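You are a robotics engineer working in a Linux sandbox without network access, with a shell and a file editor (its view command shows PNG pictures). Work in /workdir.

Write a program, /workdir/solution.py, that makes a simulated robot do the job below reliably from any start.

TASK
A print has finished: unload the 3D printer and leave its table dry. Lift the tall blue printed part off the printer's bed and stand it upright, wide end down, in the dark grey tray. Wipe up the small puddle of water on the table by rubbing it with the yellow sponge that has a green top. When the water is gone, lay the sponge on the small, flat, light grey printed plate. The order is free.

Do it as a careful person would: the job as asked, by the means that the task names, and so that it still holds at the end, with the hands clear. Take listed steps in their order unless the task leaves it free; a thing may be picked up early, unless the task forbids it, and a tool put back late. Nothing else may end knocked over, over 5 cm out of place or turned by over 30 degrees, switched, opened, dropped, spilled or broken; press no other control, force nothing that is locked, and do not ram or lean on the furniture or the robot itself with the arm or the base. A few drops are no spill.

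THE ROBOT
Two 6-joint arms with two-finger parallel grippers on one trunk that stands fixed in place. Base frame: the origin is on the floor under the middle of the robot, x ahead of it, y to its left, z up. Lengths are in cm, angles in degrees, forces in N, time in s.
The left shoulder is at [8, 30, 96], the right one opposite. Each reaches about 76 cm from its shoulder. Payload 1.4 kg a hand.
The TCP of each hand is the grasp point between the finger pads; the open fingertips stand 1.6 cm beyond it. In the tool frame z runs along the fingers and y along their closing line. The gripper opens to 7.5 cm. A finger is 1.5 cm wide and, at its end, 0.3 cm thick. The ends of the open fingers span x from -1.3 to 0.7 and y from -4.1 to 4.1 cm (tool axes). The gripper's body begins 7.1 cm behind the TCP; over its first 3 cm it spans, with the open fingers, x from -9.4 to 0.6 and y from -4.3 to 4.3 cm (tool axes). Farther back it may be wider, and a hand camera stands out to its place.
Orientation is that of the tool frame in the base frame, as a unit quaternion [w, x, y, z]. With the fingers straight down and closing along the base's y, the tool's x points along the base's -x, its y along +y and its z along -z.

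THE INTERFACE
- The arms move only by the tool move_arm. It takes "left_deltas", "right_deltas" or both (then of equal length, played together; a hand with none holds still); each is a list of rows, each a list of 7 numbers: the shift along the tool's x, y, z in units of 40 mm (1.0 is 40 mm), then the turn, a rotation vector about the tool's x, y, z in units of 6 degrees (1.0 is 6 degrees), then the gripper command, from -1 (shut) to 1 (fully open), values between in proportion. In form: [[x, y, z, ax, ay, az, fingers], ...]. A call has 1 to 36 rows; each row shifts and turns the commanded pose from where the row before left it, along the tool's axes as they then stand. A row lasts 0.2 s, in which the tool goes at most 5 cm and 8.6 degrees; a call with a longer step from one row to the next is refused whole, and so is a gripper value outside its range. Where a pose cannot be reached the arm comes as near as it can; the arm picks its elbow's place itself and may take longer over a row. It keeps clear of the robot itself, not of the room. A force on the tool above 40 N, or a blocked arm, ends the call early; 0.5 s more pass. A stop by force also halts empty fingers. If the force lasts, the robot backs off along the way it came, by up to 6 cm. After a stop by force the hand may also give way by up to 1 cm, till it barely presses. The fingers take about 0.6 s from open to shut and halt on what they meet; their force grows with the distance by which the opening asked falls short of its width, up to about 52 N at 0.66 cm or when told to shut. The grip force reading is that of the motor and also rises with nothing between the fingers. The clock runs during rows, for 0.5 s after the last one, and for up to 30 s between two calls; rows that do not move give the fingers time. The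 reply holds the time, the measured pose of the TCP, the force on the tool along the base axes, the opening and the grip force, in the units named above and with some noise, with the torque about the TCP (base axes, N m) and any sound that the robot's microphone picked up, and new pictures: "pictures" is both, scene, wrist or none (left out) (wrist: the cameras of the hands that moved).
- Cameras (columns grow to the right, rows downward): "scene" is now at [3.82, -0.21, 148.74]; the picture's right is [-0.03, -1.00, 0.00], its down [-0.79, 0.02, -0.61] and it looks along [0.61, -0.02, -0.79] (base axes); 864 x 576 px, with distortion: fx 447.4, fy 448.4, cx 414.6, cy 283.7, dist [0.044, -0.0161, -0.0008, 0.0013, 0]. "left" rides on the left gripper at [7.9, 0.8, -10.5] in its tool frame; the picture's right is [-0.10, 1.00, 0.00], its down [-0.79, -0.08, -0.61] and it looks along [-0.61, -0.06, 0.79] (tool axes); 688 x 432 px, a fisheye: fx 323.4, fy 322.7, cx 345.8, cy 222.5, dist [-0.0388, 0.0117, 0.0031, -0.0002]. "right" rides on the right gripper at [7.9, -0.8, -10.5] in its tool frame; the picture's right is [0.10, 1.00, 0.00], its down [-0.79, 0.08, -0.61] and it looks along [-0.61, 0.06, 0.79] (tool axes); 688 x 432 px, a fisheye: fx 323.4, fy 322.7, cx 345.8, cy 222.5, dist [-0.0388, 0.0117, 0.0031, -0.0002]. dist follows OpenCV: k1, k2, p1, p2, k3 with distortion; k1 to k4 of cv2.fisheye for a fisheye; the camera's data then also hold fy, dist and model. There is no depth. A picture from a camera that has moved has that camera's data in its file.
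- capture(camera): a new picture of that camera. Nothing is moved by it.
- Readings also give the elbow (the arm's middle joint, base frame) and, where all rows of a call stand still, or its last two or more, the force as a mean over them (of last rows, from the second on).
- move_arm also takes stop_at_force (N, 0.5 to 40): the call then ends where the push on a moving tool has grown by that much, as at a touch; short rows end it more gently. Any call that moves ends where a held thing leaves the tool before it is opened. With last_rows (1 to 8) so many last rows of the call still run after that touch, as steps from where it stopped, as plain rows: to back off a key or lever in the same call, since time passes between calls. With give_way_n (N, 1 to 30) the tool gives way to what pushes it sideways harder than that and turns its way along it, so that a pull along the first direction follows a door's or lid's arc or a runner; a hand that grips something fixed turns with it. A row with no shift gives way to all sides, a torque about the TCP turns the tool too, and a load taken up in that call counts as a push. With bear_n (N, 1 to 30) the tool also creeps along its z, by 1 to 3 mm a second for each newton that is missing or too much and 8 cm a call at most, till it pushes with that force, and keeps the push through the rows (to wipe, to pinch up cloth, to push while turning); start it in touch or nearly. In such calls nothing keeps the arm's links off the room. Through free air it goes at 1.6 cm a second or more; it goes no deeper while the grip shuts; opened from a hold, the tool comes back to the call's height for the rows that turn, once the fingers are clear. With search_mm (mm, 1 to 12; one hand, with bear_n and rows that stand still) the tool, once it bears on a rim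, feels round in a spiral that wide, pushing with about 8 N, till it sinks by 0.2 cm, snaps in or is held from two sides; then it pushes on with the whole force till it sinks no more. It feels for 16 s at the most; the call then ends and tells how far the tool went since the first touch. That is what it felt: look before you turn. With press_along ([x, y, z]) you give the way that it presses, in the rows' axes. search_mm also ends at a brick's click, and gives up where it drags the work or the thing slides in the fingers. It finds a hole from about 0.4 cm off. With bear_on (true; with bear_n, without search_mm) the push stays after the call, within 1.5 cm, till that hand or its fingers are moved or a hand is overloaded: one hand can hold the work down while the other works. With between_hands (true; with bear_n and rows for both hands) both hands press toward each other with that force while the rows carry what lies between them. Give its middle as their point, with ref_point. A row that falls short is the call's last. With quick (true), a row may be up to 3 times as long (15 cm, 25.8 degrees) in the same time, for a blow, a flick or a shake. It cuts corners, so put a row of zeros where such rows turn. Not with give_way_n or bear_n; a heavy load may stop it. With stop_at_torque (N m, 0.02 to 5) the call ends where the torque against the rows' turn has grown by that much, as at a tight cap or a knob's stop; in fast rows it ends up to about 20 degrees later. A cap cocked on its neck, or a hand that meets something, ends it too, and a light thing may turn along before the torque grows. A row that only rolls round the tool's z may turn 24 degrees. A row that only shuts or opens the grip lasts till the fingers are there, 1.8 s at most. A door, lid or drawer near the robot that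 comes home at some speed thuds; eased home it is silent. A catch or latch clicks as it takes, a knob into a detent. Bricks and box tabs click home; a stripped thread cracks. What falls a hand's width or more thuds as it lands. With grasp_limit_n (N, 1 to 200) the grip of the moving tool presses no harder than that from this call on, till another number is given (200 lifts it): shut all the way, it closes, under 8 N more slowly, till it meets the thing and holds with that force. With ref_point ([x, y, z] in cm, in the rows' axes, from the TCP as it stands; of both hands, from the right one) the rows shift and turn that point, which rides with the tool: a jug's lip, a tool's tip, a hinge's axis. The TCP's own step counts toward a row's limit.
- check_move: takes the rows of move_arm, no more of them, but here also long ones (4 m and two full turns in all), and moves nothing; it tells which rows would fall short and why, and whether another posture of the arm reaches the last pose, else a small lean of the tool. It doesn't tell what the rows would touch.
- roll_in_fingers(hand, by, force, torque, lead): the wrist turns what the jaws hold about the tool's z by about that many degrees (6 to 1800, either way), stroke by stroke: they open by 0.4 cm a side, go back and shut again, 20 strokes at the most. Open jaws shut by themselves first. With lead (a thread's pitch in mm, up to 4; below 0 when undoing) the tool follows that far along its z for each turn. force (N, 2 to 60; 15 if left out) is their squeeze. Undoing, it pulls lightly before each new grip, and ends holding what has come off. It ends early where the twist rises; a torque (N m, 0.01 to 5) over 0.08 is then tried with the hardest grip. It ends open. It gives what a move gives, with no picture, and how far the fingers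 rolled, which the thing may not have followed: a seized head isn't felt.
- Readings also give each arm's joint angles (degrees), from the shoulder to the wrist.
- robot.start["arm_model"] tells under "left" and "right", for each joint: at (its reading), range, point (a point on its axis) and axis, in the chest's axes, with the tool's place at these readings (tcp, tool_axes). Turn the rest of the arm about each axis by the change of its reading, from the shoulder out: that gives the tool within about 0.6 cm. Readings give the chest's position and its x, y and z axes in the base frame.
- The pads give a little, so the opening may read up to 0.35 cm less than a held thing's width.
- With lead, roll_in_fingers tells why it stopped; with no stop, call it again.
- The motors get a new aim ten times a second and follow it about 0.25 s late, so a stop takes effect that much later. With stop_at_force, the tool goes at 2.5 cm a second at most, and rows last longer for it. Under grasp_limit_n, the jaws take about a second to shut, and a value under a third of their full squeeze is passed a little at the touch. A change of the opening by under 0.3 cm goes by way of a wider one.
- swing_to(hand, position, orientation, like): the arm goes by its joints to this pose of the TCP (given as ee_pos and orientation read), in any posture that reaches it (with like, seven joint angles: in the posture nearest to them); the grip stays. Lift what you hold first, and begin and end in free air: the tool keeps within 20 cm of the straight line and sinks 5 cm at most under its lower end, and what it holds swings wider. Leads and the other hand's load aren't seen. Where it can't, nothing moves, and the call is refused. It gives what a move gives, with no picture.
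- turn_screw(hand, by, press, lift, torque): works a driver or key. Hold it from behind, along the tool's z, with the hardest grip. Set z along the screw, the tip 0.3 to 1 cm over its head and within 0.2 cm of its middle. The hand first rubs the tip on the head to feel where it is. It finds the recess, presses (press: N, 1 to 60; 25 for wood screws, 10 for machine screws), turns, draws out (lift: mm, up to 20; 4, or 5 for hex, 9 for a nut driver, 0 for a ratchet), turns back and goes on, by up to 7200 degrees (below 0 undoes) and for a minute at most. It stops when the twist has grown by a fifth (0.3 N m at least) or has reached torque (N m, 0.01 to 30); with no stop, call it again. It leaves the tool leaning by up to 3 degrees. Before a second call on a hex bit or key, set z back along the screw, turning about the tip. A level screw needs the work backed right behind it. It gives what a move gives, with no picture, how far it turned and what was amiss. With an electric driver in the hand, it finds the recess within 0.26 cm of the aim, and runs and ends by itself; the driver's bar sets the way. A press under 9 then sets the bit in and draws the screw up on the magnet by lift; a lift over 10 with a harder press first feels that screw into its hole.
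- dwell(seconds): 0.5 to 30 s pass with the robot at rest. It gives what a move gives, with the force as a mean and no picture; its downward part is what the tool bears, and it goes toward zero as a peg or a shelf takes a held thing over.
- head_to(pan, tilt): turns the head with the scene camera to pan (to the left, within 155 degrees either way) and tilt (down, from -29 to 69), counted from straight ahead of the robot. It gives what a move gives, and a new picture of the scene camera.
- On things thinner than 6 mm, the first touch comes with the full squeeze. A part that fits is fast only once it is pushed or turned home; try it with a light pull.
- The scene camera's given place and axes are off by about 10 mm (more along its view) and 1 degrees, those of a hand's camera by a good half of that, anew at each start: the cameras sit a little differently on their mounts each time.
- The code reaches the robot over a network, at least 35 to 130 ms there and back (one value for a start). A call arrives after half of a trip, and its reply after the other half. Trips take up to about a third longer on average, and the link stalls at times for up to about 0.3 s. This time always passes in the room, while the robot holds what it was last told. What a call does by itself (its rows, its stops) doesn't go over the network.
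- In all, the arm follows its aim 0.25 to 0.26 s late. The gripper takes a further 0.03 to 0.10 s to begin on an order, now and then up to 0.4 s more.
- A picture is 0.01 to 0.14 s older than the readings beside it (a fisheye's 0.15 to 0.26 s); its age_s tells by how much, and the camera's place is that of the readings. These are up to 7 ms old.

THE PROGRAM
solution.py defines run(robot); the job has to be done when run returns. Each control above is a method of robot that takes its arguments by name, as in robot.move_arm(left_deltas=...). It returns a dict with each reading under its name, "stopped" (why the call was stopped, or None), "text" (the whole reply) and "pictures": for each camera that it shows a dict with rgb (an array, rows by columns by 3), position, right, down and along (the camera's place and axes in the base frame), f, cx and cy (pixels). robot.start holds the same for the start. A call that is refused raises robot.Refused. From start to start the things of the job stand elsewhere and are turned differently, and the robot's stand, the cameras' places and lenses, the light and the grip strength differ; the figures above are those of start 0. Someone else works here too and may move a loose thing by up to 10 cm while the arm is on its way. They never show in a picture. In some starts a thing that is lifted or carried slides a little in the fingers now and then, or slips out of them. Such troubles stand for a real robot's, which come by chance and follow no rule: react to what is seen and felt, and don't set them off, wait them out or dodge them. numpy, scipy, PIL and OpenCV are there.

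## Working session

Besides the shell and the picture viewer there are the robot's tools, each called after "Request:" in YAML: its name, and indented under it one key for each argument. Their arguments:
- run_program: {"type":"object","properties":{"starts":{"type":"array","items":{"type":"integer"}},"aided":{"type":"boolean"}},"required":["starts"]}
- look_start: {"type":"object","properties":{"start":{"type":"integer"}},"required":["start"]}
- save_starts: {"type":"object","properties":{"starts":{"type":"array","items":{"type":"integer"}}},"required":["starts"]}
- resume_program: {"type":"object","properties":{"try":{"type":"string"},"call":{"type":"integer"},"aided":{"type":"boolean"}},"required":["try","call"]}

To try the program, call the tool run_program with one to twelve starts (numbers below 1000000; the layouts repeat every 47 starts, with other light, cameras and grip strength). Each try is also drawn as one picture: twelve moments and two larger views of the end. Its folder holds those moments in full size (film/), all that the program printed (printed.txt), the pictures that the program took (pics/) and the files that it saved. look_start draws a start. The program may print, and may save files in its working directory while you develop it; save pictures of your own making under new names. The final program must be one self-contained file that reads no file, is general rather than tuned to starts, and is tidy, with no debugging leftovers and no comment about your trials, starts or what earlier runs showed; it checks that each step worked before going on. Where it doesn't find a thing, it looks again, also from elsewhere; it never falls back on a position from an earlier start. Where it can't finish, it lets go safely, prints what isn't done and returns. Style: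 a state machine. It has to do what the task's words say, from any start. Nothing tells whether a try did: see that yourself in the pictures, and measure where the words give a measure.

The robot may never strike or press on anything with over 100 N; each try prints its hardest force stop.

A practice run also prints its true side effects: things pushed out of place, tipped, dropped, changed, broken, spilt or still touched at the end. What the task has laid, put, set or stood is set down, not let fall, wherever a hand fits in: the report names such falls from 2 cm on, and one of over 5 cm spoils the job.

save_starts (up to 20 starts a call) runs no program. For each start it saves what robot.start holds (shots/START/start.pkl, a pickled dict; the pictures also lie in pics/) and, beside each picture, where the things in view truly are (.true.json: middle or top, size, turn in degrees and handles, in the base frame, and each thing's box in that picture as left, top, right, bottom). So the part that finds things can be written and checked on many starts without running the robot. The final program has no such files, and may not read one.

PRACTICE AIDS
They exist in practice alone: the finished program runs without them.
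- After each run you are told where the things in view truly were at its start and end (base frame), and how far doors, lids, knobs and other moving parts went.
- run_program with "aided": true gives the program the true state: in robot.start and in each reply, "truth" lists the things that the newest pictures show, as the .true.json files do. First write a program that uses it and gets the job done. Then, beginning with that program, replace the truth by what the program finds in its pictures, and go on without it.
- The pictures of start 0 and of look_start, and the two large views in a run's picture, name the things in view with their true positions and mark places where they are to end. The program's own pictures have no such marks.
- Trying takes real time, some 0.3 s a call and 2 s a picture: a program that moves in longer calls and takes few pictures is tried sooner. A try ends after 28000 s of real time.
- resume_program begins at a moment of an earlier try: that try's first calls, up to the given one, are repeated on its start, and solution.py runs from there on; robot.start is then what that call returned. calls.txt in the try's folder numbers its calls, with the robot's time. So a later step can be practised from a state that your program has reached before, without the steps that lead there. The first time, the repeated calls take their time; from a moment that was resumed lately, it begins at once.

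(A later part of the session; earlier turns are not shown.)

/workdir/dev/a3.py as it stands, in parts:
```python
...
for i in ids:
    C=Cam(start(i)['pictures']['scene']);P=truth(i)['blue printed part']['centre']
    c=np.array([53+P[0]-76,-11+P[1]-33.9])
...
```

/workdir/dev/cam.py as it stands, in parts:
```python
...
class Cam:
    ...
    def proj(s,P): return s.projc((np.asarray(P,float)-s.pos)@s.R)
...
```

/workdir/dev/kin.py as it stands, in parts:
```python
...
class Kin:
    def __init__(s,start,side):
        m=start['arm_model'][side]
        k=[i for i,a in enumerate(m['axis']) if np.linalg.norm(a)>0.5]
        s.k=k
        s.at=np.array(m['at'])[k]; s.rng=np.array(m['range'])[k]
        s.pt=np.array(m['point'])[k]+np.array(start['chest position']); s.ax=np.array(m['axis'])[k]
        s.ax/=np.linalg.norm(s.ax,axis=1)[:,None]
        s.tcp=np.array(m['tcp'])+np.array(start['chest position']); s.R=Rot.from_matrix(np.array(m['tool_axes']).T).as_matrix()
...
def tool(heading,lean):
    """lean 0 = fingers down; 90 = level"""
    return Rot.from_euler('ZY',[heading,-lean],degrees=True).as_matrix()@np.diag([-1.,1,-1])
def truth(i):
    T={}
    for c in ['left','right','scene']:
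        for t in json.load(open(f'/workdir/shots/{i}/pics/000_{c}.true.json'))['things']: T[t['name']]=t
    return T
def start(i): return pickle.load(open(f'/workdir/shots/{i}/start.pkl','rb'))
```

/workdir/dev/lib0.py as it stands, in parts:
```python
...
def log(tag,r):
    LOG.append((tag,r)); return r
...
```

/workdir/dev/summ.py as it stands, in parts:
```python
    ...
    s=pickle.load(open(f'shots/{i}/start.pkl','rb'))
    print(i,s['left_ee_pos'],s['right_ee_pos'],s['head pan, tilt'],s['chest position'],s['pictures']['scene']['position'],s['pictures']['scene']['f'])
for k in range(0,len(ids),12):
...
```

View /workdir/dev/z1.jpg

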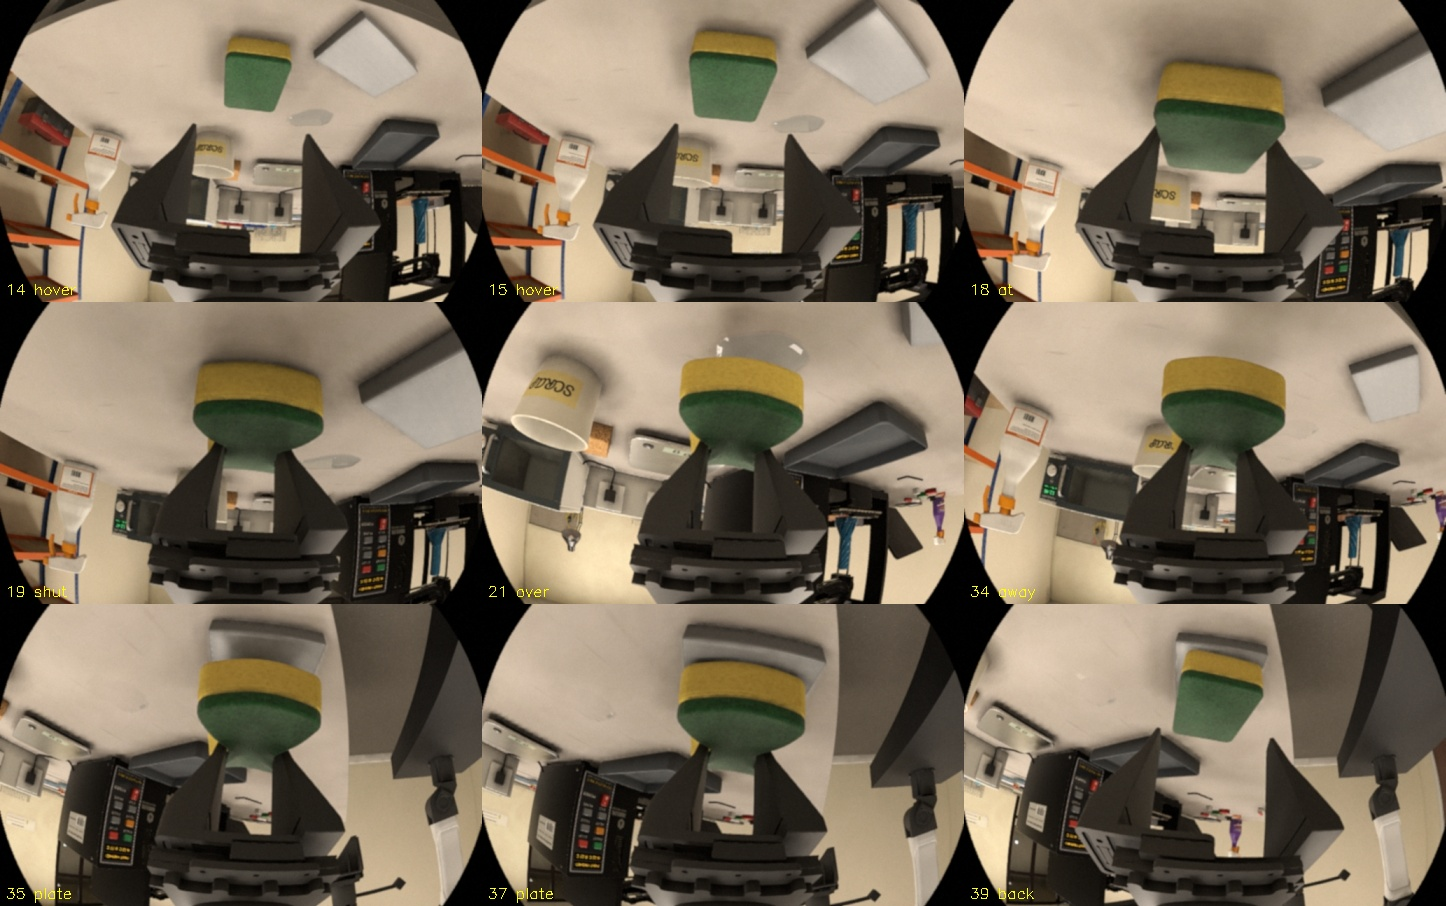

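View /workdir/dev/z.jpg

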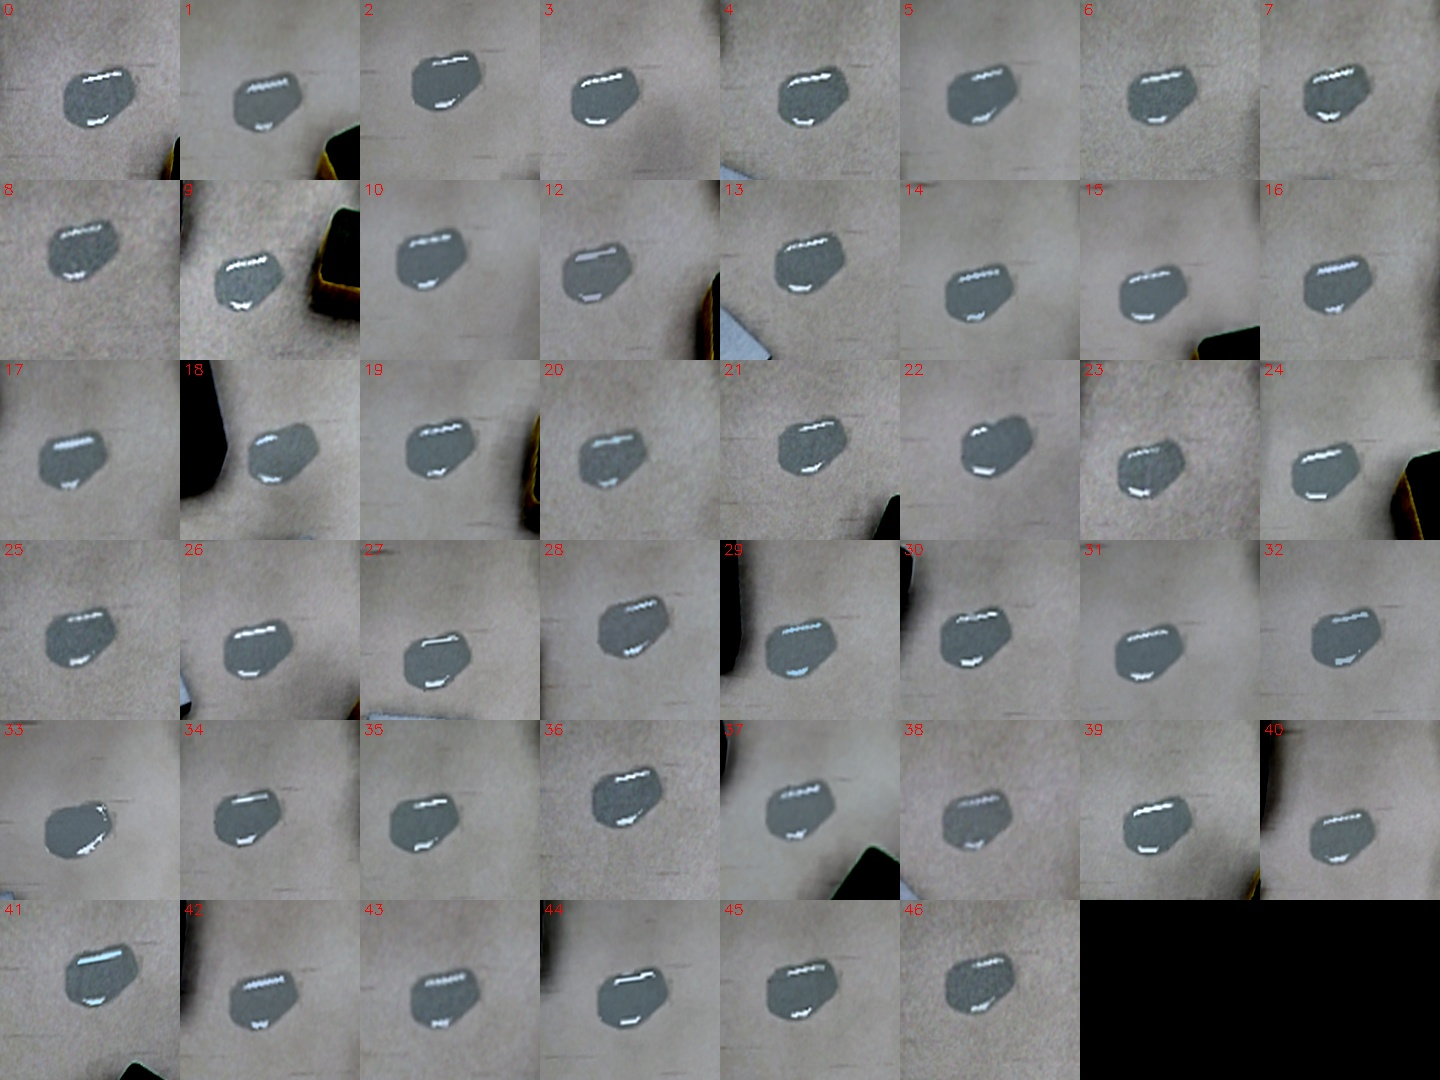

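```bash
cd /workdir/dev; cat > a4.py <<'E'
from cam import *
from kin import *
import os
ids=sorted(int(d) for d in os.listdir('/workdir/shots'))
ims=[]
for i in ids[:40]:
    s=start(i);C=Cam(s['pictures']['left'])
    w,x,y,z=s['left_orientation'];R=Rot.from_quat([x,y,z,w]).as_matrix();p=np.array(s['left_ee_pos'])
    if i<6: print(i,(C.pos-p)@R,R.T@C.R[:,2],C.fx,C.cx,C.cy)
    if s['left_ee_pos'][2]<95: continue
    # rectify onto the plane tool x=0.65
    yy,zz=np.meshgrid(np.arange(-8,8,.05),np.arange(3.5,-6,-.05))
    u=C.proj(p+np.stack([yy*0+.65,yy,zz],-1)@R.T).astype('float32')
    im=cv2.remap(C.rgb,u[...,0],u[...,1],cv2.INTER_CUBIC)
    for sy in(-1,1): cv2.drawMarker(im,(int((8+sy*3.75)*20),int((3.5-1.6)*20)),(255,0,0),0,14)
    cv2.putText(im,str(i),(3,14),0,.5,(255,0,0));ims.append(im)
ims=ims[:15]
cv2.imwrite('z1.jpg',np.vstack([np.hstack(ims[i:i+5]) for i in range(0,len(ims),5)])[...,::-1])
rows=[]
for i in (0,9,12,20):
    C=Cam(start(i)['pictures']['scene'])
    y,x=np.meshgrid(np.arange(55,-65,-.25),np.arange(85,25,-.25))
    u=C.proj(np.stack([x,y,x*0+91],-1)).astype('float32')
    im=cv2.remap(cv2.GaussianBlur(C.rgb.astype('float32'),(0,0),.8),u[...,0],u[...,1],cv2.INTER_LINEAR)+3
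    tab=np.median(im[100:180,120:330].reshape(-1,3),0);print(i,tab)
    l=np.log(im/tab)
    g=lambda a:np.repeat(np.clip(a,0,255).astype('uint8')[...,None],3,2)
    rows.append(np.hstack([np.clip(im/tab*170,0,255).astype('uint8'),g(128+l.mean(2)*250),g(100+(l[...,2]-l[...,0])*800)]))
cv2.imwrite('z.jpg',np.vstack(rows)[...,::-1])
E
python3 a4.py
```

```text
0 [  7.98   0.77 -10.47] [-0.61 -0.06  0.79] 323.4 345.8 222.5
1 [  7.88   0.77 -10.44] [-0.61 -0.06  0.79] 323.4 345.8 222.5
2 [  7.89   0.81 -10.46] [-0.61 -0.06  0.79] 323.4 345.8 222.5
3 [  7.88   0.74 -10.48] [-0.61 -0.06  0.79] 323.4 345.8 222.5
4 [  7.97   0.79 -10.48] [-0.61 -0.06  0.79] 323.4 345.8 222.5
5 [  7.85   0.75 -10.48] [-0.61 -0.06  0.79] 323.4 345.8 222.5
0 [171.39 156.17 138.15]
9 [154.49 166.52 163.1 ]
12 [230.64 227.18 214.57]
20 [233.81 203.51 184.88]
```

View /workdir/dev/z1.jpg

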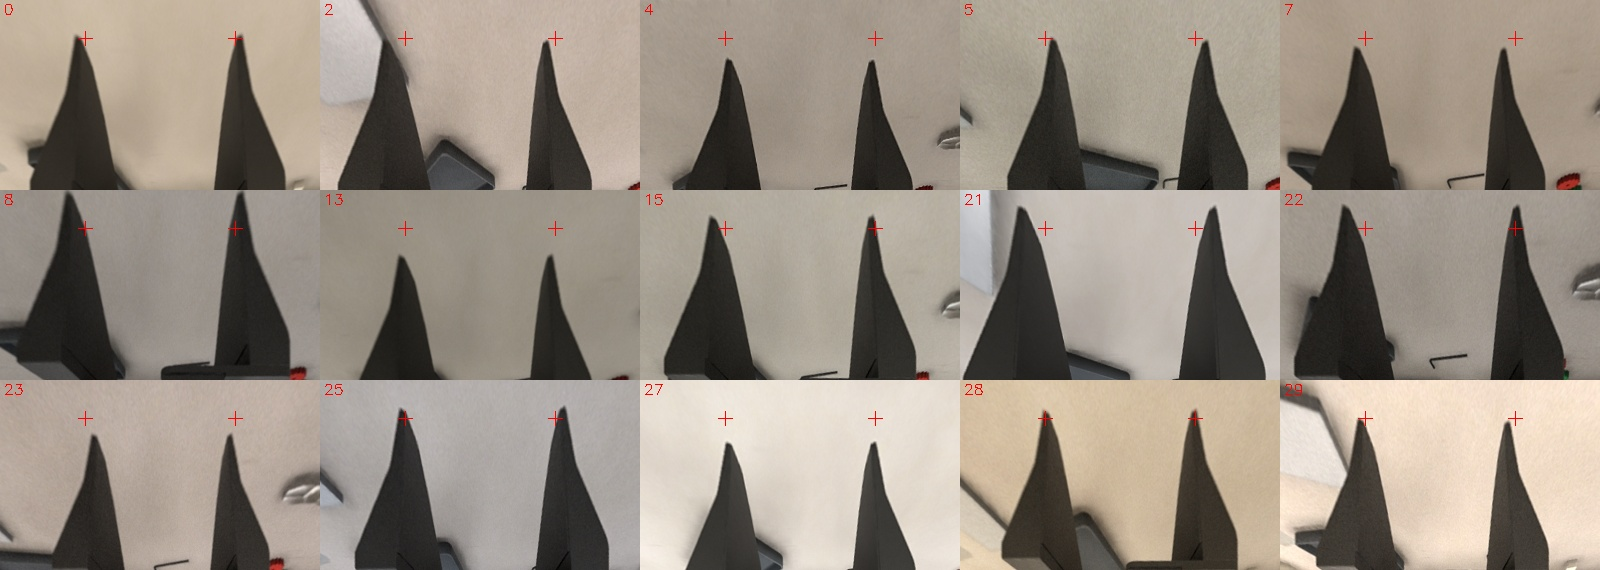

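View /workdir/dev/z.jpg

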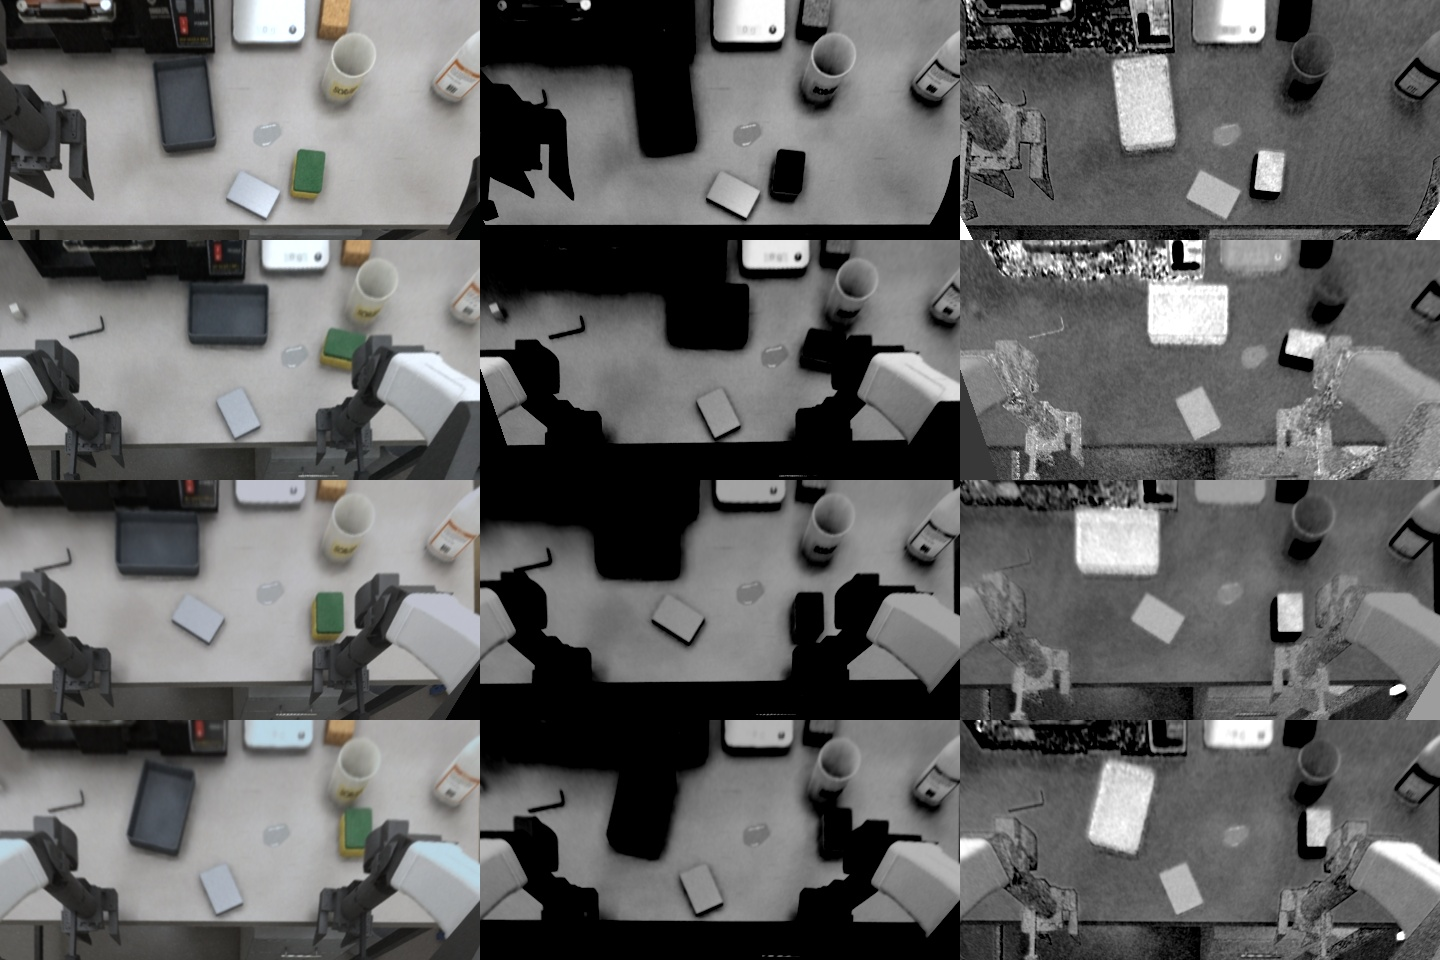

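```bash
cd /workdir/dev; cat > p1_vision.py <<'E'
"""Unload the 3D printer and wipe its table dry.

The left hand stands the blue part in the tray. The right hand wipes up the water with the sponge
and lays the sponge on the grey plate. The head camera finds the things, the hand cameras measure
them from close by, and a state machine chooses each next step from what is seen and felt.
Lengths are in cm and angles in degrees, in the base frame unless said otherwise.
"""
from collections import Counter
from dataclasses import dataclass, replace

import cv2
import numpy as np
from scipy.optimize import least_squares
from scipy.spatial.transform import Rotation

UP = np.array([0.0, 0.0, 1.0])

TABLE_Z = 90.0
BED_Z = TABLE_Z + 8.9
TRAY_FLOOR = 0.4
STEM_RADIUS = 1.55
WORK_AREA = (24.0, 84.0, -68.0, 58.0)   # x from, x to, y from, y to
CELL = 0.25                             # grid of the views from above

FULL_OPENING = 7.5
FINGERTIP = np.array([0.7, 3.9, 1.6])   # of the open hand, in tool axes
HAND_CAMERA = np.array([7.9, 0.0, -10.5])
HAND_CAMERA_RADIUS = 1.9


class StepFailed(Exception):
    """A step did not have the result that it should have."""


# ---------------------------------------------------------------- geometry

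def unit(v):
    return v / np.linalg.norm(v, axis=-1, keepdims=True)


def turn(rotvec):
    return Rotation.from_rotvec(np.asarray(rotvec, float), degrees=True).as_matrix()


def rotvec(matrix):
    return Rotation.from_matrix(matrix).as_rotvec(degrees=True)


def bearing(v):
    return float(np.degrees(np.arctan2(v[1], v[0])))


def towards(heading):
    return turn(UP * heading)[:, 0]


def wrap(angle, period=360.0):
    return (angle + period / 2) % period - period / 2


def flat_distance(a, b):
    return float(np.hypot(a[0] - b[0], a[1] - b[1]))


def at_height(point, z):
    return np.array([point[0], point[1], z])


def swing(a, b):
    """The least rotation that takes the direction a to b."""
    return Rotation.align_vectors([b], [a])[0].as_matrix()


def tool_axes(heading, lean):
    """Fingers down at lean 0 and level at lean 90, closing level, the camera on the lower side."""
    return turn(UP * heading) @ turn([0, -lean, 0]) @ np.diag([-1.0, 1.0, -1.0])


@dataclass(frozen=True, eq=False)
class Pose:
    """A tool's pose, or a thing's with its origin in the middle of its underside."""
    at: np.ndarray
    axes: np.ndarray

    @staticmethod
    def upright(at, yaw=0.0):
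        return Pose(np.asarray(at, float), turn(UP * yaw))

    @property
    def yaw(self):
        return bearing(self.axes[:, 0])

    @property
    def tilt(self):
        return float(np.degrees(np.arccos(np.clip(self.axes[2, 2], -1, 1))))

    def place(self, points):
        return np.asarray(points) @ self.axes.T + self.at

    def local(self, points):
        return (np.asarray(points) - self.at) @ self.axes

    def shifted(self, by):
        return Pose(self.at + by, self.axes)

    def inverse(self):
        return Pose(-self.at @ self.axes, self.axes.T)

    def __matmul__(self, other):
        return Pose(self.place(other.at), self.axes @ other.axes)


# ---------------------------------------------------------------- the things' shapes and colours

def ring(length, width, corner, z):
    """Points round a rectangle with round corners; a circle when the corners take up all of it."""
    angle = np.radians(np.arange(5, 360, 10))
    c, s = np.cos(angle), np.sin(angle)
    return np.column_stack([np.sign(c) * (length / 2 - corner) + corner * c,
                            np.sign(s) * (width / 2 - corner) + corner * s, np.full(len(c), z)])


def slab(length, width, height, corner):
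    return np.vstack([ring(length, width, corner, z) for z in (0, height)])


def lathe(*profile):
    return np.vstack([ring(2 * r, 2 * r, r, z) for r, z in profile])


def ramp(value, low, high):
    return np.clip((value - low) / (high - low), 0, 1).astype(np.float32)


def part_colour(view):
    r, g, b = cv2.split(view.rgb)
    return ramp((np.minimum(b, 1.35 * g) - r) / (b + r + 25), 0.1, 0.3) * ramp((b + 4) / (g + 4), 0.85, 1.0)


def green_colour(view):
    r, g, b = cv2.split(view.tone)
    return ramp(g - np.maximum(r, b), 0.05, 0.25)


def sponge_colour(view):
    r, g, b = cv2.split(view.tone)
    return np.maximum(ramp(np.minimum(r, g) - b, 0.15, 0.55) * ramp(g - r, -0.4, -0.25), green_colour(view))


def tray_colour(view):
    return ramp(view.blueness, 0.02, 0.14) * ramp(-view.lightness, 0.4, 0.8) * ramp(view.lightness, -2.3, -1.8)


def plate_colour(view):
    return ramp(view.blueness, 0.02, 0.09) * ramp(view.lightness, -0.55, -0.2)


@dataclass(frozen=True, eq=False)
class Shape:
    name: str
    size: tuple     # length, width, height
    pieces: tuple   # the corners of the convex pieces that have its colour
    colour: object  # view -> how well each pixel matches, 0 to 1


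PART = Shape("blue part", (6.3, 6.3, 13.8),
             (lathe((3.15, 0), (3.15, 1.2), (STEM_RADIUS, 5.5)), lathe((STEM_RADIUS, 5.0), (STEM_RADIUS, 13.8))),
             part_colour)
SPONGE = Shape("sponge", (9.0, 6.0, 3.2), (slab(9.0, 6.0, 3.2, 0.8),), sponge_colour)
TRAY = Shape("tray", (20.0, 13.0, 2.8), (slab(20.0, 13.0, 2.8, 1.2),), tray_colour)
PLATE = Shape("plate", (11.0, 7.5, 1.4), (ring(11.0, 7.5, 0.2, 1.4),), plate_colour)


# ---------------------------------------------------------------- pictures

class View:
    """A picture with its camera model, and its colours as logarithms of their ratio to the table's."""

    def __init__(self, picture, offset=0.0):
        self.rgb = cv2.GaussianBlur(np.asarray(picture["rgb"], np.float32), (0, 0), 0.7)
        axes = Rotation.from_matrix(np.column_stack([picture[k] for k in ("right", "down", "along")]))
        self.pose = Pose(np.asarray(picture["position"], float) + offset, axes.as_matrix())
        self.focal = np.array([picture["f"], picture.get("fy", picture["f"])])
        self.centre = np.array([picture["cx"], picture["cy"]])
        self.dist = np.asarray(picture.get("dist", np.zeros(5)), float)
        self.fisheye = picture.get("model") == "fisheye"
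        rows, columns = np.indices(self.rgb.shape[:2])
        radius = np.hypot(columns - self.centre[0], rows - self.centre[1]) / self.focal[0]
        self.clear = ((radius < 1.0) | (not self.fisheye)).astype(np.uint8)
        self.tone = np.log((self.rgb + 4) / (self.table_colour() + 4)).astype(np.float32)
        self.lightness = self.tone.mean(axis=2)
        self.blueness = self.tone[..., 2] - self.tone[..., 0]

    def table_colour(self):
        points = grid((36, 66, -45, 45), TABLE_Z, 1.0)
        colours = self.sample(self.rgb, points)[self.sample(self.clear, points) > 0]
        if len(colours) < 100:
            colours = self.rgb[self.clear > 0]
        light = colours.sum(axis=1)
        return np.median(colours[light >= 0.7 * np.percentile(light, 80)], axis=0)

    def bend(self, angle):
        return np.polyval(np.r_[self.dist[3::-1], 1.0], angle ** 2)

    def project(self, points):
        local = self.pose.local(points)
        xy, z = local[..., :2], local[..., 2:]
        if self.fisheye:
            r = np.linalg.norm(xy, axis=-1, keepdims=True) + 1e-9
            angle = np.minimum(np.arctan2(r, z), 1.5)
            return xy / r * angle * self.bend(angle) * self.focal + self.centre
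        k1, k2, p1, p2, k3 = self.dist
        xy = xy / np.maximum(z, 1e-3)
        r2 = np.minimum((xy ** 2).sum(axis=-1, keepdims=True), 2.5)
        skew = 2 * xy.prod(axis=-1, keepdims=True) * [p1, p2] + (r2 + 2 * xy ** 2) * [p2, p1]
        return (xy * np.polyval([k3, k2, k1, 1], r2) + skew) * self.focal + self.centre

    def ray(self, pixel):
        xy = (np.asarray(pixel, float) - self.centre) / self.focal
        if self.fisheye:
            angle = r = np.linalg.norm(xy) + 1e-9
            for _ in range(8):
                angle = r / self.bend(angle)
            return self.pose.axes @ np.r_[xy / r * np.sin(angle), np.cos(angle)]
        xy = cv2.undistortPoints(xy.reshape(1, 1, 2), np.eye(3), self.dist).ravel()
        return self.pose.axes @ unit(np.r_[xy, 1.0])

    def on_level(self, pixel, z):
        ray = self.ray(pixel)
        return self.pose.at + ray * (z - self.pose.at[2]) / min(ray[2], -1e-3)

    def sample(self, image, points):
        return pick(image, self.project(points))

    def outline(self, pieces, pose, spacing=0.4):
        """For each piece: points along its outline as seen from here, and the way on from each."""
        outlines = []
        for piece in pieces:
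            rays = pose.place(piece) - self.pose.at
            facing = rays @ swing(UP, unit(unit(rays).mean(axis=0)))
            hull = cv2.convexHull((1000 * facing[:, :2] / facing[:, 2:]).astype(np.float32), returnPoints=False)
            corners = piece[np.r_[hull.ravel(), hull[0]]]
            way = np.r_[0, np.cumsum(np.linalg.norm(np.diff(corners, axis=0), axis=1))]
            steps = np.arange(0, way[-1] - 0.05, spacing)
            outlines.append([np.column_stack([np.interp(steps + ahead, way, c) for c in corners.T])
                             for ahead in (0, 0.05)])
        return outlines

    def silhouette(self, pieces, pose):
        mask = np.zeros_like(self.clear)
        for points, _ in self.outline(pieces, pose, 0.2):
            cv2.fillPoly(mask, [np.round(self.project(pose.place(points))).astype(np.int32)], 1)
        return mask

    def hide(self, mask, margin):
        self.clear[grow(mask, margin) > 0] = 0

    def hide_balls(self, balls):
        for middle, radius in balls:
            depth = self.pose.local(middle)[2]
            pixel = self.project(middle)
            if depth > 2 * radius and np.abs(pixel).max() < 3000:
                size = self.focal[0] * radius * np.linalg.norm(middle - self.pose.at) / depth ** 2
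                cv2.circle(self.clear, tuple(int(v) for v in pixel), int(size), 0, -1)


def pick(image, pixels):
    pixels = np.clip(pixels, -1e4, 1e4).astype(np.float32)
    return cv2.remap(image, pixels[..., 0], pixels[..., 1], cv2.INTER_LINEAR)


def grow(mask, pixels):
    return cv2.dilate(mask, cv2.getStructuringElement(cv2.MORPH_ELLIPSE, (2 * pixels + 1,) * 2))


def grid(area, z, cell=CELL):
    x, y = np.meshgrid(np.arange(area[0], area[1], cell), np.arange(area[2], area[3], cell), indexing="ij")
    return np.stack([x, y, np.full_like(x, z)], axis=-1)


def area_round(point, radius):
    return point[0] - radius, point[0] + radius, point[1] - radius, point[1] + radius


def patches(mask, least):
    """The connected patches of a mask that have at least so many cells, the largest first."""
    _, labels, stats, _ = cv2.connectedComponentsWithStats(mask.astype(np.uint8))
    areas = stats[1:, cv2.CC_STAT_AREA]
    return [labels == k + 1 for k in np.argsort(-areas)[:12] if areas[k] >= least]


# ---------------------------------------------------------------- finding things

def fit_outline(view, shape, colour, guess, slack, reach):
    """Moves a shape from a guessed pose till its outline lies on the edges of its colour.

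    slack: how far the guess may be off along and about x, y, z; reach: the same in pixels.
    """
    slack = np.maximum(slack, 1e-3)
    middle = guess.place([0, 0, shape.size[2] / 2])

    def posed(x):
        spin = turn(x[3:] * slack[3:])
        return Pose(middle + spin @ (guess.at - middle) + x[:3] * slack[:3], spin @ guess.axes)

    x = np.zeros(6)
    for search in (reach, reach * 2 // 3, reach // 3 + 1, 3, 3):
        pose = posed(x)
        points, onward = (np.vstack(v) for v in zip(*view.outline(shape.pieces, pose)))
        pixels = view.project(pose.place(points))
        outward = unit(view.project(pose.place(onward)) - pixels + 1e-9)[:, ::-1] * [1, -1]
        steps = np.arange(-search - 3, search + 4)
        lines = pixels[:, None] + outward[:, None] * steps[:, None]
        edge = cv2.filter2D(pick(colour, lines), -1, np.array([[1, 2, 2, 0, -2, -2, -1]], np.float32) / 5)
        hidden = grow(1 - pick(view.clear, lines).astype(np.uint8), 0)
        edge[cv2.dilate(hidden, np.ones((1, 7), np.uint8)) > 0] = 0
        best = 3 + np.argmax((edge * np.exp(-0.5 * (steps / (1.5 * search)) ** 2))[:, 3:-3], axis=1)
        before, peak, after = (edge[np.arange(len(best)), best + k] for k in (-1, 0, 1))
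        found = steps[best] + np.clip(0.5 * (after - before) / (2 * peak - before - after + 1e-6), -1, 1)
        outer = pick(view.silhouette(shape.pieces, pose), (pixels + 3 * outward)[None])[0] == 0
        use = (peak > 0.3) & outer
        if use.sum() < 12:
            return None
        points, outward, targets = points[use], outward[use], (pixels + outward * found[:, None])[use]

        def misfit(x):
            gaps = ((view.project(posed(x).place(points)) - targets) * outward).sum(axis=1)
            soft = max(1.0, search / 4)
            return np.r_[0.5 * np.sign(gaps) * soft * np.sqrt(np.log1p((gaps / soft) ** 2) + 1e-12), x]

        x = least_squares(misfit, x, method="lm", max_nfev=80).x
    return posed(x)


def agreement(view, shape, colour, pose):
    """How much more of the colour lies in the shape than round it, and the share of it in sight."""
    inside = view.silhouette(shape.pieces, pose)
    margin = max(3, int(0.15 * np.sqrt(inside.sum())))
    around = (grow(inside, margin) > inside) & (view.clear > 0)
    seen = (inside > 0) & (view.clear > 0)
    if min(seen.sum(), around.sum()) < 20:
        return 0.0, 0.0
    return float(colour[seen].mean() - colour[around].mean()), float(seen.sum() / inside.sum())


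def best_fit(view, shape, colour, guesses, slack, reach):
    """The pose that agrees best with the picture, from any of the guesses; None if none agrees."""
    best, best_score = None, 0.55
    for guess in guesses:
        pose = fit_outline(view, shape, colour, guess, np.asarray(slack, float), reach)
        if pose is not None:
            score, share = agreement(view, shape, colour, pose)
            if score > best_score and share > 0.3:
                best, best_score = pose, score
    return best


def find_flat(view, shape, area=WORK_AREA, base=TABLE_Z):
    """The pose of the tray, the plate or the sponge."""
    length, width, height = shape.size
    colour = shape.colour(view)
    points = grid(area, base + (height if shape is PLATE else height / 2))
    mask = ((view.sample(colour * view.clear, points)) > 0.5).astype(np.uint8)
    mask = cv2.morphologyEx(cv2.morphologyEx(mask, cv2.MORPH_CLOSE, np.ones((3, 3))), cv2.MORPH_OPEN, np.ones((7, 7)))
    green = view.sample(green_colour(view), points)
    guesses = []
    for patch in patches(mask, 0.45 * length * width / CELL ** 2):
        if patch.sum() * CELL ** 2 > 2.6 * length * width or (shape is SPONGE and green[patch].mean() < 0.08):
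            continue
        middle, sides, yaw = cv2.minAreaRect(points[patch][:, :2].astype(np.float32))
        if shape is not SPONGE and sides[1] > sides[0]:
            yaw += 90
        guesses += [Pose.upright([*middle, base], yaw + extra) for extra in ((0, 90) if shape is SPONGE else (0,))]
    if view.fisheye:
        return best_fit(view, shape, colour, guesses, (3, 3, 2, 5, 5, 15), 24)
    return best_fit(view, shape, colour, guesses, (3, 3, 0, 0, 0, 20), 7)


def find_part(view):
    """The pose of the blue part in the head camera's picture: on the bed, or on the table, maybe lying."""
    colour = PART.colour(view)
    mask = cv2.morphologyEx(((colour > 0.5) * view.clear).astype(np.uint8), cv2.MORPH_CLOSE, np.ones((3, 3)))
    guesses = []
    for patch in patches(mask, 200):
        pixels = np.argwhere(patch)[:, ::-1]
        for base in (BED_Z, TABLE_Z + TRAY_FLOOR):
            guesses.append(Pose.upright(at_height(view.on_level(pixels.mean(axis=0), base + 5.3), base)))
    guesses = [g for g in guesses if WORK_AREA[0] < g.at[0] < WORK_AREA[1] + 8 and WORK_AREA[2] < g.at[1] < WORK_AREA[3]]
    return best_fit(view, PART, colour, guesses, (3, 3, 0, 0, 0, 0), 6)


def measure_part(view, expected, slack=(3, 3, 3, 6, 6, 0)):
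    """The pose of the blue part in a hand camera's picture, near an expected pose."""
    colour = PART.colour(view)
    middle = view.project(expected.place([0, 0, 9.5]))
    distance = np.linalg.norm(expected.place([0, 0, 9.5]) - view.pose.at)
    guesses = [expected]
    for patch in patches(cv2.morphologyEx((colour > 0.5).astype(np.uint8), cv2.MORPH_CLOSE, np.ones((5, 5))), 1500)[:2]:
        rows, columns = np.nonzero(patch)
        tip = view.project(expected.place([0, 0, PART.size[2]]))
        end = rows > rows.max() - 12
        seen = view.ray([columns[end].mean(), rows.max() - 0.3 * view.focal[0] * STEM_RADIUS / distance])
        top = expected.place([0, 0, PART.size[2]])
        guesses.append(expected.shifted(view.pose.at + seen * np.linalg.norm(top - view.pose.at) - top))
    return best_fit(view, PART, colour, guesses, slack, 24)


def camera_offset(view, tool, darkness):
    """How far a hand camera sits from its given place, in tool axes, as the open fingertips show."""
    dark = cv2.morphologyEx((darkness < -0.6).astype(np.uint8), cv2.MORPH_OPEN, np.ones((2, 2)))
    tips = tool.place([FINGERTIP, FINGERTIP * [1, -1, 1]])
    found = []
    for column, row in view.project(tips).astype(int):
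        top, left = row - 60, column - 50
        window = dark[top:row + 70, left:column + 50]
        fingers = [p for p in patches(window, 200) if p[-1].any()]
        if not fingers or fingers[0][0].any():
            return None
        rows, columns = np.nonzero(fingers[0])
        found.append([left + columns[rows <= rows.min() + 2].mean() - 0.5, top + rows.min() - 1.0])
    fit = least_squares(lambda d: (view.project(tips - tool.axes @ d) - found).ravel(), np.zeros(3))
    return fit.x if np.abs(fit.fun).max() < 3 and np.linalg.norm(fit.x) < 2.5 else None
E
cat > t1.py <<'E'
import sys,time,os
from p1_vision import *
from kin import start,truth
np.set_printoptions(precision=2,suppress=True,linewidth=160)
ids=sorted(int(d) for d in os.listdir('/workdir/shots'))
def tyaw(t):
    if 'corners' in t:
        c=np.array(t['corners']);e=c[1]-c[0];e2=c[2]-c[1]
        if np.hypot(*e[:2])<np.hypot(*e2[:2]): e=e2
        return bearing(e)
    return t['yaw']
if __name__=='__main__':
  offs=[]
  for i in ids:
    s=start(i);T=truth(i);t0=time.time();v=View(s['pictures']['scene']);o=f'{i:2d}'
    for sh,n in((PART,'blue printed part'),(TRAY,'finished parts tray'),(PLATE,'grey printed plate'),(SPONGE,'sponge')):
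        p=find_part(v) if sh is PART else find_flat(v,sh)
        if p is None: o+=f' | {sh.name} ------------------';continue
        e=p.at-T[n]['centre'];o+=f' | {sh.name} {e[0]:4.1f} {e[1]:4.1f} {wrap(p.yaw-tyaw(T[n]),180) if sh is not PART else p.at[2]:5.1f} {agreement(v,sh,sh.colour(v),p)[0]:.2f}'
    o+=f' {time.time()-t0:.1f}s'
    for side in('left','right'):
        w,x,y,z=s[side+'_orientation'];tool=Pose(np.array(s[side+'_ee_pos']),Rotation.from_quat([x,y,z,w]).as_matrix())
        vv=View(s['pictures'][side]);d=camera_offset(vv,tool,vv.lightness)
        if d is not None: offs.append(d)
    print(o)
  offs=np.array(offs);print(len(offs),offs.mean(0),offs.std(0))
E
python3 t1.py
```

```text
 0 | blue part  1.6  0.0  98.9 0.83 | tray  1.0 -1.0  -0.5 0.88 | plate -0.5 -1.8  -0.6 0.91 | sponge -0.3 -2.3   6.7 0.80 0.4s
 1 | blue part  0.2 -1.1  98.9 0.75 | tray  1.3 -0.4  -1.5 0.79 | plate -0.1 -0.6  -0.6 0.94 | sponge -0.2 -0.7   0.6 0.91 0.4s
 2 | blue part  3.4 -0.3  98.9 0.82 | tray  3.2 -0.3  -0.7 0.86 | plate  2.0 -0.5  -0.9 0.95 | sponge  1.4 -0.5  -2.6 0.92 0.3s
 3 | blue part  0.2  1.6  98.9 0.78 | tray  0.9  1.6   0.6 0.87 | plate  0.2  1.3   0.1 0.94 | sponge ------------------ 0.4s
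 4 | blue part  1.7 -1.0  98.9 0.76 | tray  1.7 -1.0  -0.9 0.84 | plate  0.3 -1.0  -0.8 0.95 | sponge -0.3 -1.3   2.6 0.87 0.3s
 5 | blue part 10.8  6.0  90.4 0.86 | tray  0.7  0.7   1.3 0.71 | plate  0.2 -0.2   0.8 0.94 | sponge  1.2 -0.8  -1.5 0.89 0.4s
 6 | blue part  2.0 -0.1  98.9 0.77 | tray  1.7 -0.1  -0.8 0.88 | plate  0.6 -0.0  -1.0 0.95 | sponge  0.2 -0.1  -0.6 0.78 0.5s
 7 | blue part 10.5  3.2  90.4 0.86 | tray  1.8  0.0  -0.9 0.75 | plate  1.3  0.2   1.1 0.89 | sponge  1.1  0.7   0.7 0.90 0.4s
 8 | blue part  3.9  1.2  98.9 0.82 | tray  3.3  0.4   0.8 0.91 | plate  2.3 -0.0   0.5 0.93 | sponge  3.1 -0.8  -2.7 0.87 0.3s
 9 | blue part -1.2  0.6  98.9 0.80 | tray  0.1  0.8   1.5 0.84 | plate -0.1  0.8   0.4 0.93 | sponge  0.1  1.3   0.6 0.78 0.3s
10 | blue part  4.5  2.6  98.9 0.81 | tray  3.3  1.7  -0.1 0.92 | plate  1.7  1.3  -0.5 0.94 | sponge ------------------ 0.3s
12 | blue part  1.8  3.7  98.9 0.78 | tray  1.6  3.0   0.2 0.89 | plate  0.4  2.4   0.8 0.93 | sponge  0.6  2.1   2.0 0.91 0.4s
13 | blue part  2.2 -0.4  98.9 0.79 | tray  2.4 -0.6  -0.8 0.90 | plate  1.4 -0.7   0.0 0.95 | sponge  1.6 -1.4  -0.7 0.88 0.4s
14 | blue part -1.9 -0.4  98.9 0.72 | tray -0.7 -0.1   0.3 0.84 | plate -1.1 -0.2   0.3 0.94 | sponge  0.7 -1.2  89.7 0.58 0.4s
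15 | blue part  8.6  4.0  90.4 0.87 | tray -0.8  0.3   0.3 0.80 | plate -1.1  0.3   1.3 0.93 | sponge -1.0  0.6   1.4 0.93 0.3s
16 | blue part -0.8 -0.0  98.9 0.75 | tray  0.3  0.4  -0.2 0.81 | plate -0.4  0.1   0.2 0.94 | sponge -0.3  0.2   0.7 0.91 0.4s
17 | blue part  0.5  0.4  98.9 0.74 | tray  1.1  0.6  -0.5 0.83 | plate  0.2  0.6   0.2 0.94 | sponge ------------------ 0.3s
18 | blue part -0.7 -1.3  98.9 0.69 | tray  1.2 -2.1   1.1 0.67 | plate  0.3 -2.3   1.7 0.85 | sponge  0.6 -3.4   3.5 0.82 0.4s
19 | blue part  3.1  0.4  98.9 0.75 | tray  2.5  0.3  -0.3 0.84 | plate  1.3  0.1  -0.2 0.94 | sponge  0.9 -0.0   0.9 0.90 0.4s
20 | blue part  0.9  0.2  98.9 0.62 | tray  1.7  1.0   0.3 0.73 | plate  0.3  0.7  -0.4 0.93 | sponge  0.1  1.0  -0.7 0.82 0.4s
21 | blue part 12.5  3.5  90.4 0.87 | tray  2.3 -1.1   1.3 0.81 | plate  1.5 -1.5   0.3 0.92 | sponge  1.5 -1.1   1.3 0.93 0.3s
22 | blue part  2.1 -0.4  98.9 0.79 | tray  2.0 -0.7  -0.0 0.89 | plate  0.8 -1.3   0.1 0.94 | sponge  1.1 -2.6   2.1 0.84 0.3s
23 | blue part 10.6  3.4  90.4 0.88 | tray -0.1  0.1   0.1 0.79 | plate -0.6  0.5   0.2 0.92 | sponge -0.9  1.4  -0.9 0.89 0.4s
24 | blue part -2.4  1.4  98.9 0.78 | tray -0.7  1.5   0.9 0.72 | plate -1.3  1.0   1.4 0.94 | sponge -0.8  1.3   2.6 0.92 0.4s
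25 | blue part 13.3  6.8  90.4 0.83 | tray  1.1  0.4   0.1 0.88 | plate  0.0  0.2   0.4 0.95 | sponge  0.1 -0.3  -1.9 0.89 0.3s
26 | blue part -1.0 -0.2  98.9 0.76 | tray -0.2  0.2   0.2 0.87 | plate -0.9  0.2  -0.2 0.94 | sponge ------------------ 0.5s
27 | blue part  8.6  4.9  90.4 0.88 | tray -1.0 -0.1  -0.0 0.82 | plate -1.8  0.1   0.6 0.92 | sponge -1.9  0.7  -0.4 0.91 0.3s
28 | blue part  1.4 -0.3  98.9 0.69 | tray  2.9 -0.3  -0.6 0.74 | plate  0.9 -1.0   0.1 0.94 | sponge  1.6 -2.3   2.7 0.86 0.4s
29 | blue part 11.1  6.0  90.4 0.84 | tray -0.0  0.4  -0.4 0.74 | plate -1.1  0.5  -0.0 0.96 | sponge -1.1 -0.3  -4.9 0.81 0.3s
30 | blue part 13.3  6.9  90.4 0.85 | tray  1.2  0.9  -0.3 0.85 | plate -0.2  1.1  -0.2 0.95 | sponge  0.1 -0.4   3.6 0.88 0.3s
31 | blue part  8.4  4.7  90.4 0.90 | tray -0.9  0.5   0.4 0.84 | plate -1.3  0.8   0.1 0.93 | sponge -0.7  1.0   2.3 0.91 0.4s
32 | blue part 11.7  5.0  90.4 0.86 | tray  1.0 -0.2   0.1 0.87 | plate  0.1 -0.6  -0.0 0.95 | sponge  0.5 -0.8  -2.4 0.89 0.4s
33 | blue part 10.1  5.6  90.4 0.87 | tray  0.3  0.1  -0.3 0.76 | plate -0.3  0.0  -0.2 0.91 | sponge -0.8  0.7   0.7 0.92 0.4s
34 | blue part 12.1  5.5  90.4 0.87 | tray  1.7  0.7  -0.6 0.77 | plate  0.9  0.6  -0.0 0.90 | sponge  0.2  1.8  -0.4 0.90 0.3s
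35 | blue part 13.3  7.5  90.4 0.83 | tray  1.5  2.1  -0.5 0.82 | plate  0.0  1.7  -1.4 0.95 | sponge -0.7  1.7  -2.0 0.90 0.3s
36 | blue part  2.4  0.5  98.9 0.79 | tray  3.0  0.1   1.3 0.87 | plate  1.5 -0.3   0.4 0.96 | sponge  2.5 -1.8   2.5 0.88 0.3s
37 | blue part  0.4  0.1  98.9 0.70 | tray  1.7  0.1   0.9 0.77 | plate  0.8 -0.3   1.2 0.93 | sponge  1.2 -0.1  -0.1 0.92 0.5s
38 | blue part  1.5  1.0  98.9 0.79 | tray  1.2  0.7  -1.4 0.86 | plate -0.2  0.5  -0.7 0.94 | sponge ------------------ 0.4s
39 | blue part -0.5  0.0  98.9 0.73 | tray  0.1 -0.0   1.7 0.85 | plate -0.5  0.1   0.1 0.94 | sponge ------------------ 0.4s
40 | blue part  8.1  1.7  90.4 0.87 | tray -0.6 -0.5  -0.4 0.74 | plate -0.9 -1.0  -1.2 0.88 | sponge -1.4  0.6  -1.6 0.89 0.3s
41 | blue part  3.4 -0.1  98.9 0.79 | tray  3.0 -0.7  -0.0 0.86 | plate  1.3 -1.0   0.0 0.95 | sponge  1.8 -1.8  -0.8 0.77 0.4s
42 | blue part  0.0 -0.9  98.9 0.73 | tray  0.9 -0.9  -0.3 0.76 | plate  0.0 -0.6  -0.4 0.92 | sponge  2.2  0.4  89.3 0.56 0.4s
43 | blue part  2.5  0.1  98.9 0.79 | tray  1.8  0.2  -0.2 0.84 | plate  0.5 -0.1  -1.3 0.94 | sponge ------------------ 0.3s
44 | blue part 12.2  5.5  90.4 0.86 | tray  0.9 -0.8   0.5 0.88 | plate -0.4 -0.8   0.7 0.95 | sponge -0.2 -1.9   1.3 0.85 0.3s
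45 | blue part  2.4  1.5  98.9 0.85 | tray  1.9  1.2   0.4 0.77 | plate  0.6  0.2   0.3 0.95 | sponge  0.2 -0.9   1.7 0.81 0.3s
46 | blue part  2.8  0.8  98.9 0.82 | tray  2.5  0.3  -0.3 0.90 | plate  1.4  0.2  -0.3 0.95 | sponge  1.5 -0.5  -2.5 0.88 0.3s
38 [ 0.19 -0.03  0.17] [0.53 0.29 0.52]
```

```bash
cd /workdir/dev; cat > ov.py <<'E'
import numpy as np, cv2
def overlay(v,sh,pose,size=330,colour=None,label=''):
    px=np.vstack([v.project(pose.place(p)) for p,_ in v.outline(sh.pieces,pose,0.15)])
    c=(px.max(0)+px.min(0))/2;r=(px.max(0)-px.min(0)).max()*.65;k=size/(2*r)
    M=np.array([[k,0,size/2-k*c[0]],[0,k,size/2-k*c[1]]])
    img=(255*(np.clip(v.rgb,0,255)/255)**.7)*(0.6+0.4*v.clear[...,None]) if colour is None else np.repeat(colour[...,None]*255,3,2)
    im=np.clip(cv2.warpAffine(img.astype('float32'),M,(size,size),flags=cv2.INTER_LINEAR),0,255).astype('uint8').copy()
    for q in px@M[:,:2].T+M[:,2]: cv2.circle(im,(int(round(q[0])),int(round(q[1]))),1,(255,0,0),-1)
    cv2.putText(im,label,(3,14),0,.45,(255,255,0))
    return im
def sheet(ims,n,path='/workdir/dev/z.jpg'):
    ims=list(ims)
    while len(ims)%n: ims.append(ims[0]*0)
    cv2.imwrite(path,np.vstack([np.hstack(ims[i:i+n]) for i in range(0,len(ims),n)])[...,::-1])
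E
cat > t2.py <<'E'
from t1 import *
from ov import *
import pickle
ims=[]
for i in (0,20):
    v=View(start(i)['pictures']['scene'])
    for sh in(PART,TRAY,SPONGE):
        p=find_part(v) if sh is PART else find_flat(v,sh)
        ims+=[overlay(v,sh,p,250),overlay(v,sh,p,250,sh.colour(v))]
LOG=pickle.load(open('/workdir/runs/006_start0/log.pkl','rb'))
v=View(LOG[15][1]['pictures']['right'])
for sh in(PLATE,SPONGE):
    p=find_flat(v,sh);print(sh.name,p.at,p.yaw,rotvec(swing(UP,p.axes[:,2])))
    ims+=[overlay(v,sh,p,250),overlay(v,sh,p,250,sh.colour(v))]
for run,idx,P in(('004_start1',(-3,-2),[81,28.9,98.9]),('005_start18',(9,11,14,15,17),[81,18.9,98.9])):
    LOG=pickle.load(open(f'/workdir/runs/{run}/log.pkl','rb'))
    for k in idx:
        v=View(LOG[k][1]['pictures']['left'])
        if k==17: P=[68,20.7,99]
        p=measure_part(v,Pose.upright(P),(3,3,3,10,10,0))
        if p is None: print('none');continue
        print(k,p.at,p.place([0,0,11]),rotvec(swing(UP,p.axes[:,2])),agreement(v,PART,PART.colour(v),p))
        ims+=[overlay(v,PART,p,250),overlay(v,PART,p,250,PART.colour(v))]
sheet(ims,6)
E
python3 t2.py
```

```text
plate [37.79 -5.75 89.02] 62.72059948520069 [1.83 1.4  0.  ]
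sponge [ 41.45 -18.61  89.12] 174.29101574373482 [1.74 4.01 0.  ]
-3 [ 84.32  29.5  100.46] [ 83.31  29.95 111.41] [-2.31 -5.26  0.  ] (0.8290153741836548, 1.0)
-2 [ 83.17  28.77 100.31] [ 82.35  29.32 111.27] [-2.86 -4.23  0.  ] (0.8119407892227173, 1.0)
9 [83.57 18.57 97.98] [ 81.75  19.24 108.81] [-3.54 -9.53  0.  ] (0.7994233965873718, 1.0)
11 [82.13 18.48 98.07] [ 80.65  19.2  108.95] [-3.74 -7.77  0.  ] (0.6486297845840454, 1.0)
14 [80.68 18.57 98.27] [ 79.96  19.28 109.22] [-3.72 -3.76  0.  ] (0.6393726468086243, 1.0)
none
17 [69.57 20.78 98.91] [ 67.76  21.13 109.75] [-1.83 -9.49  0.  ] (0.6625871658325195, 1.0)
```

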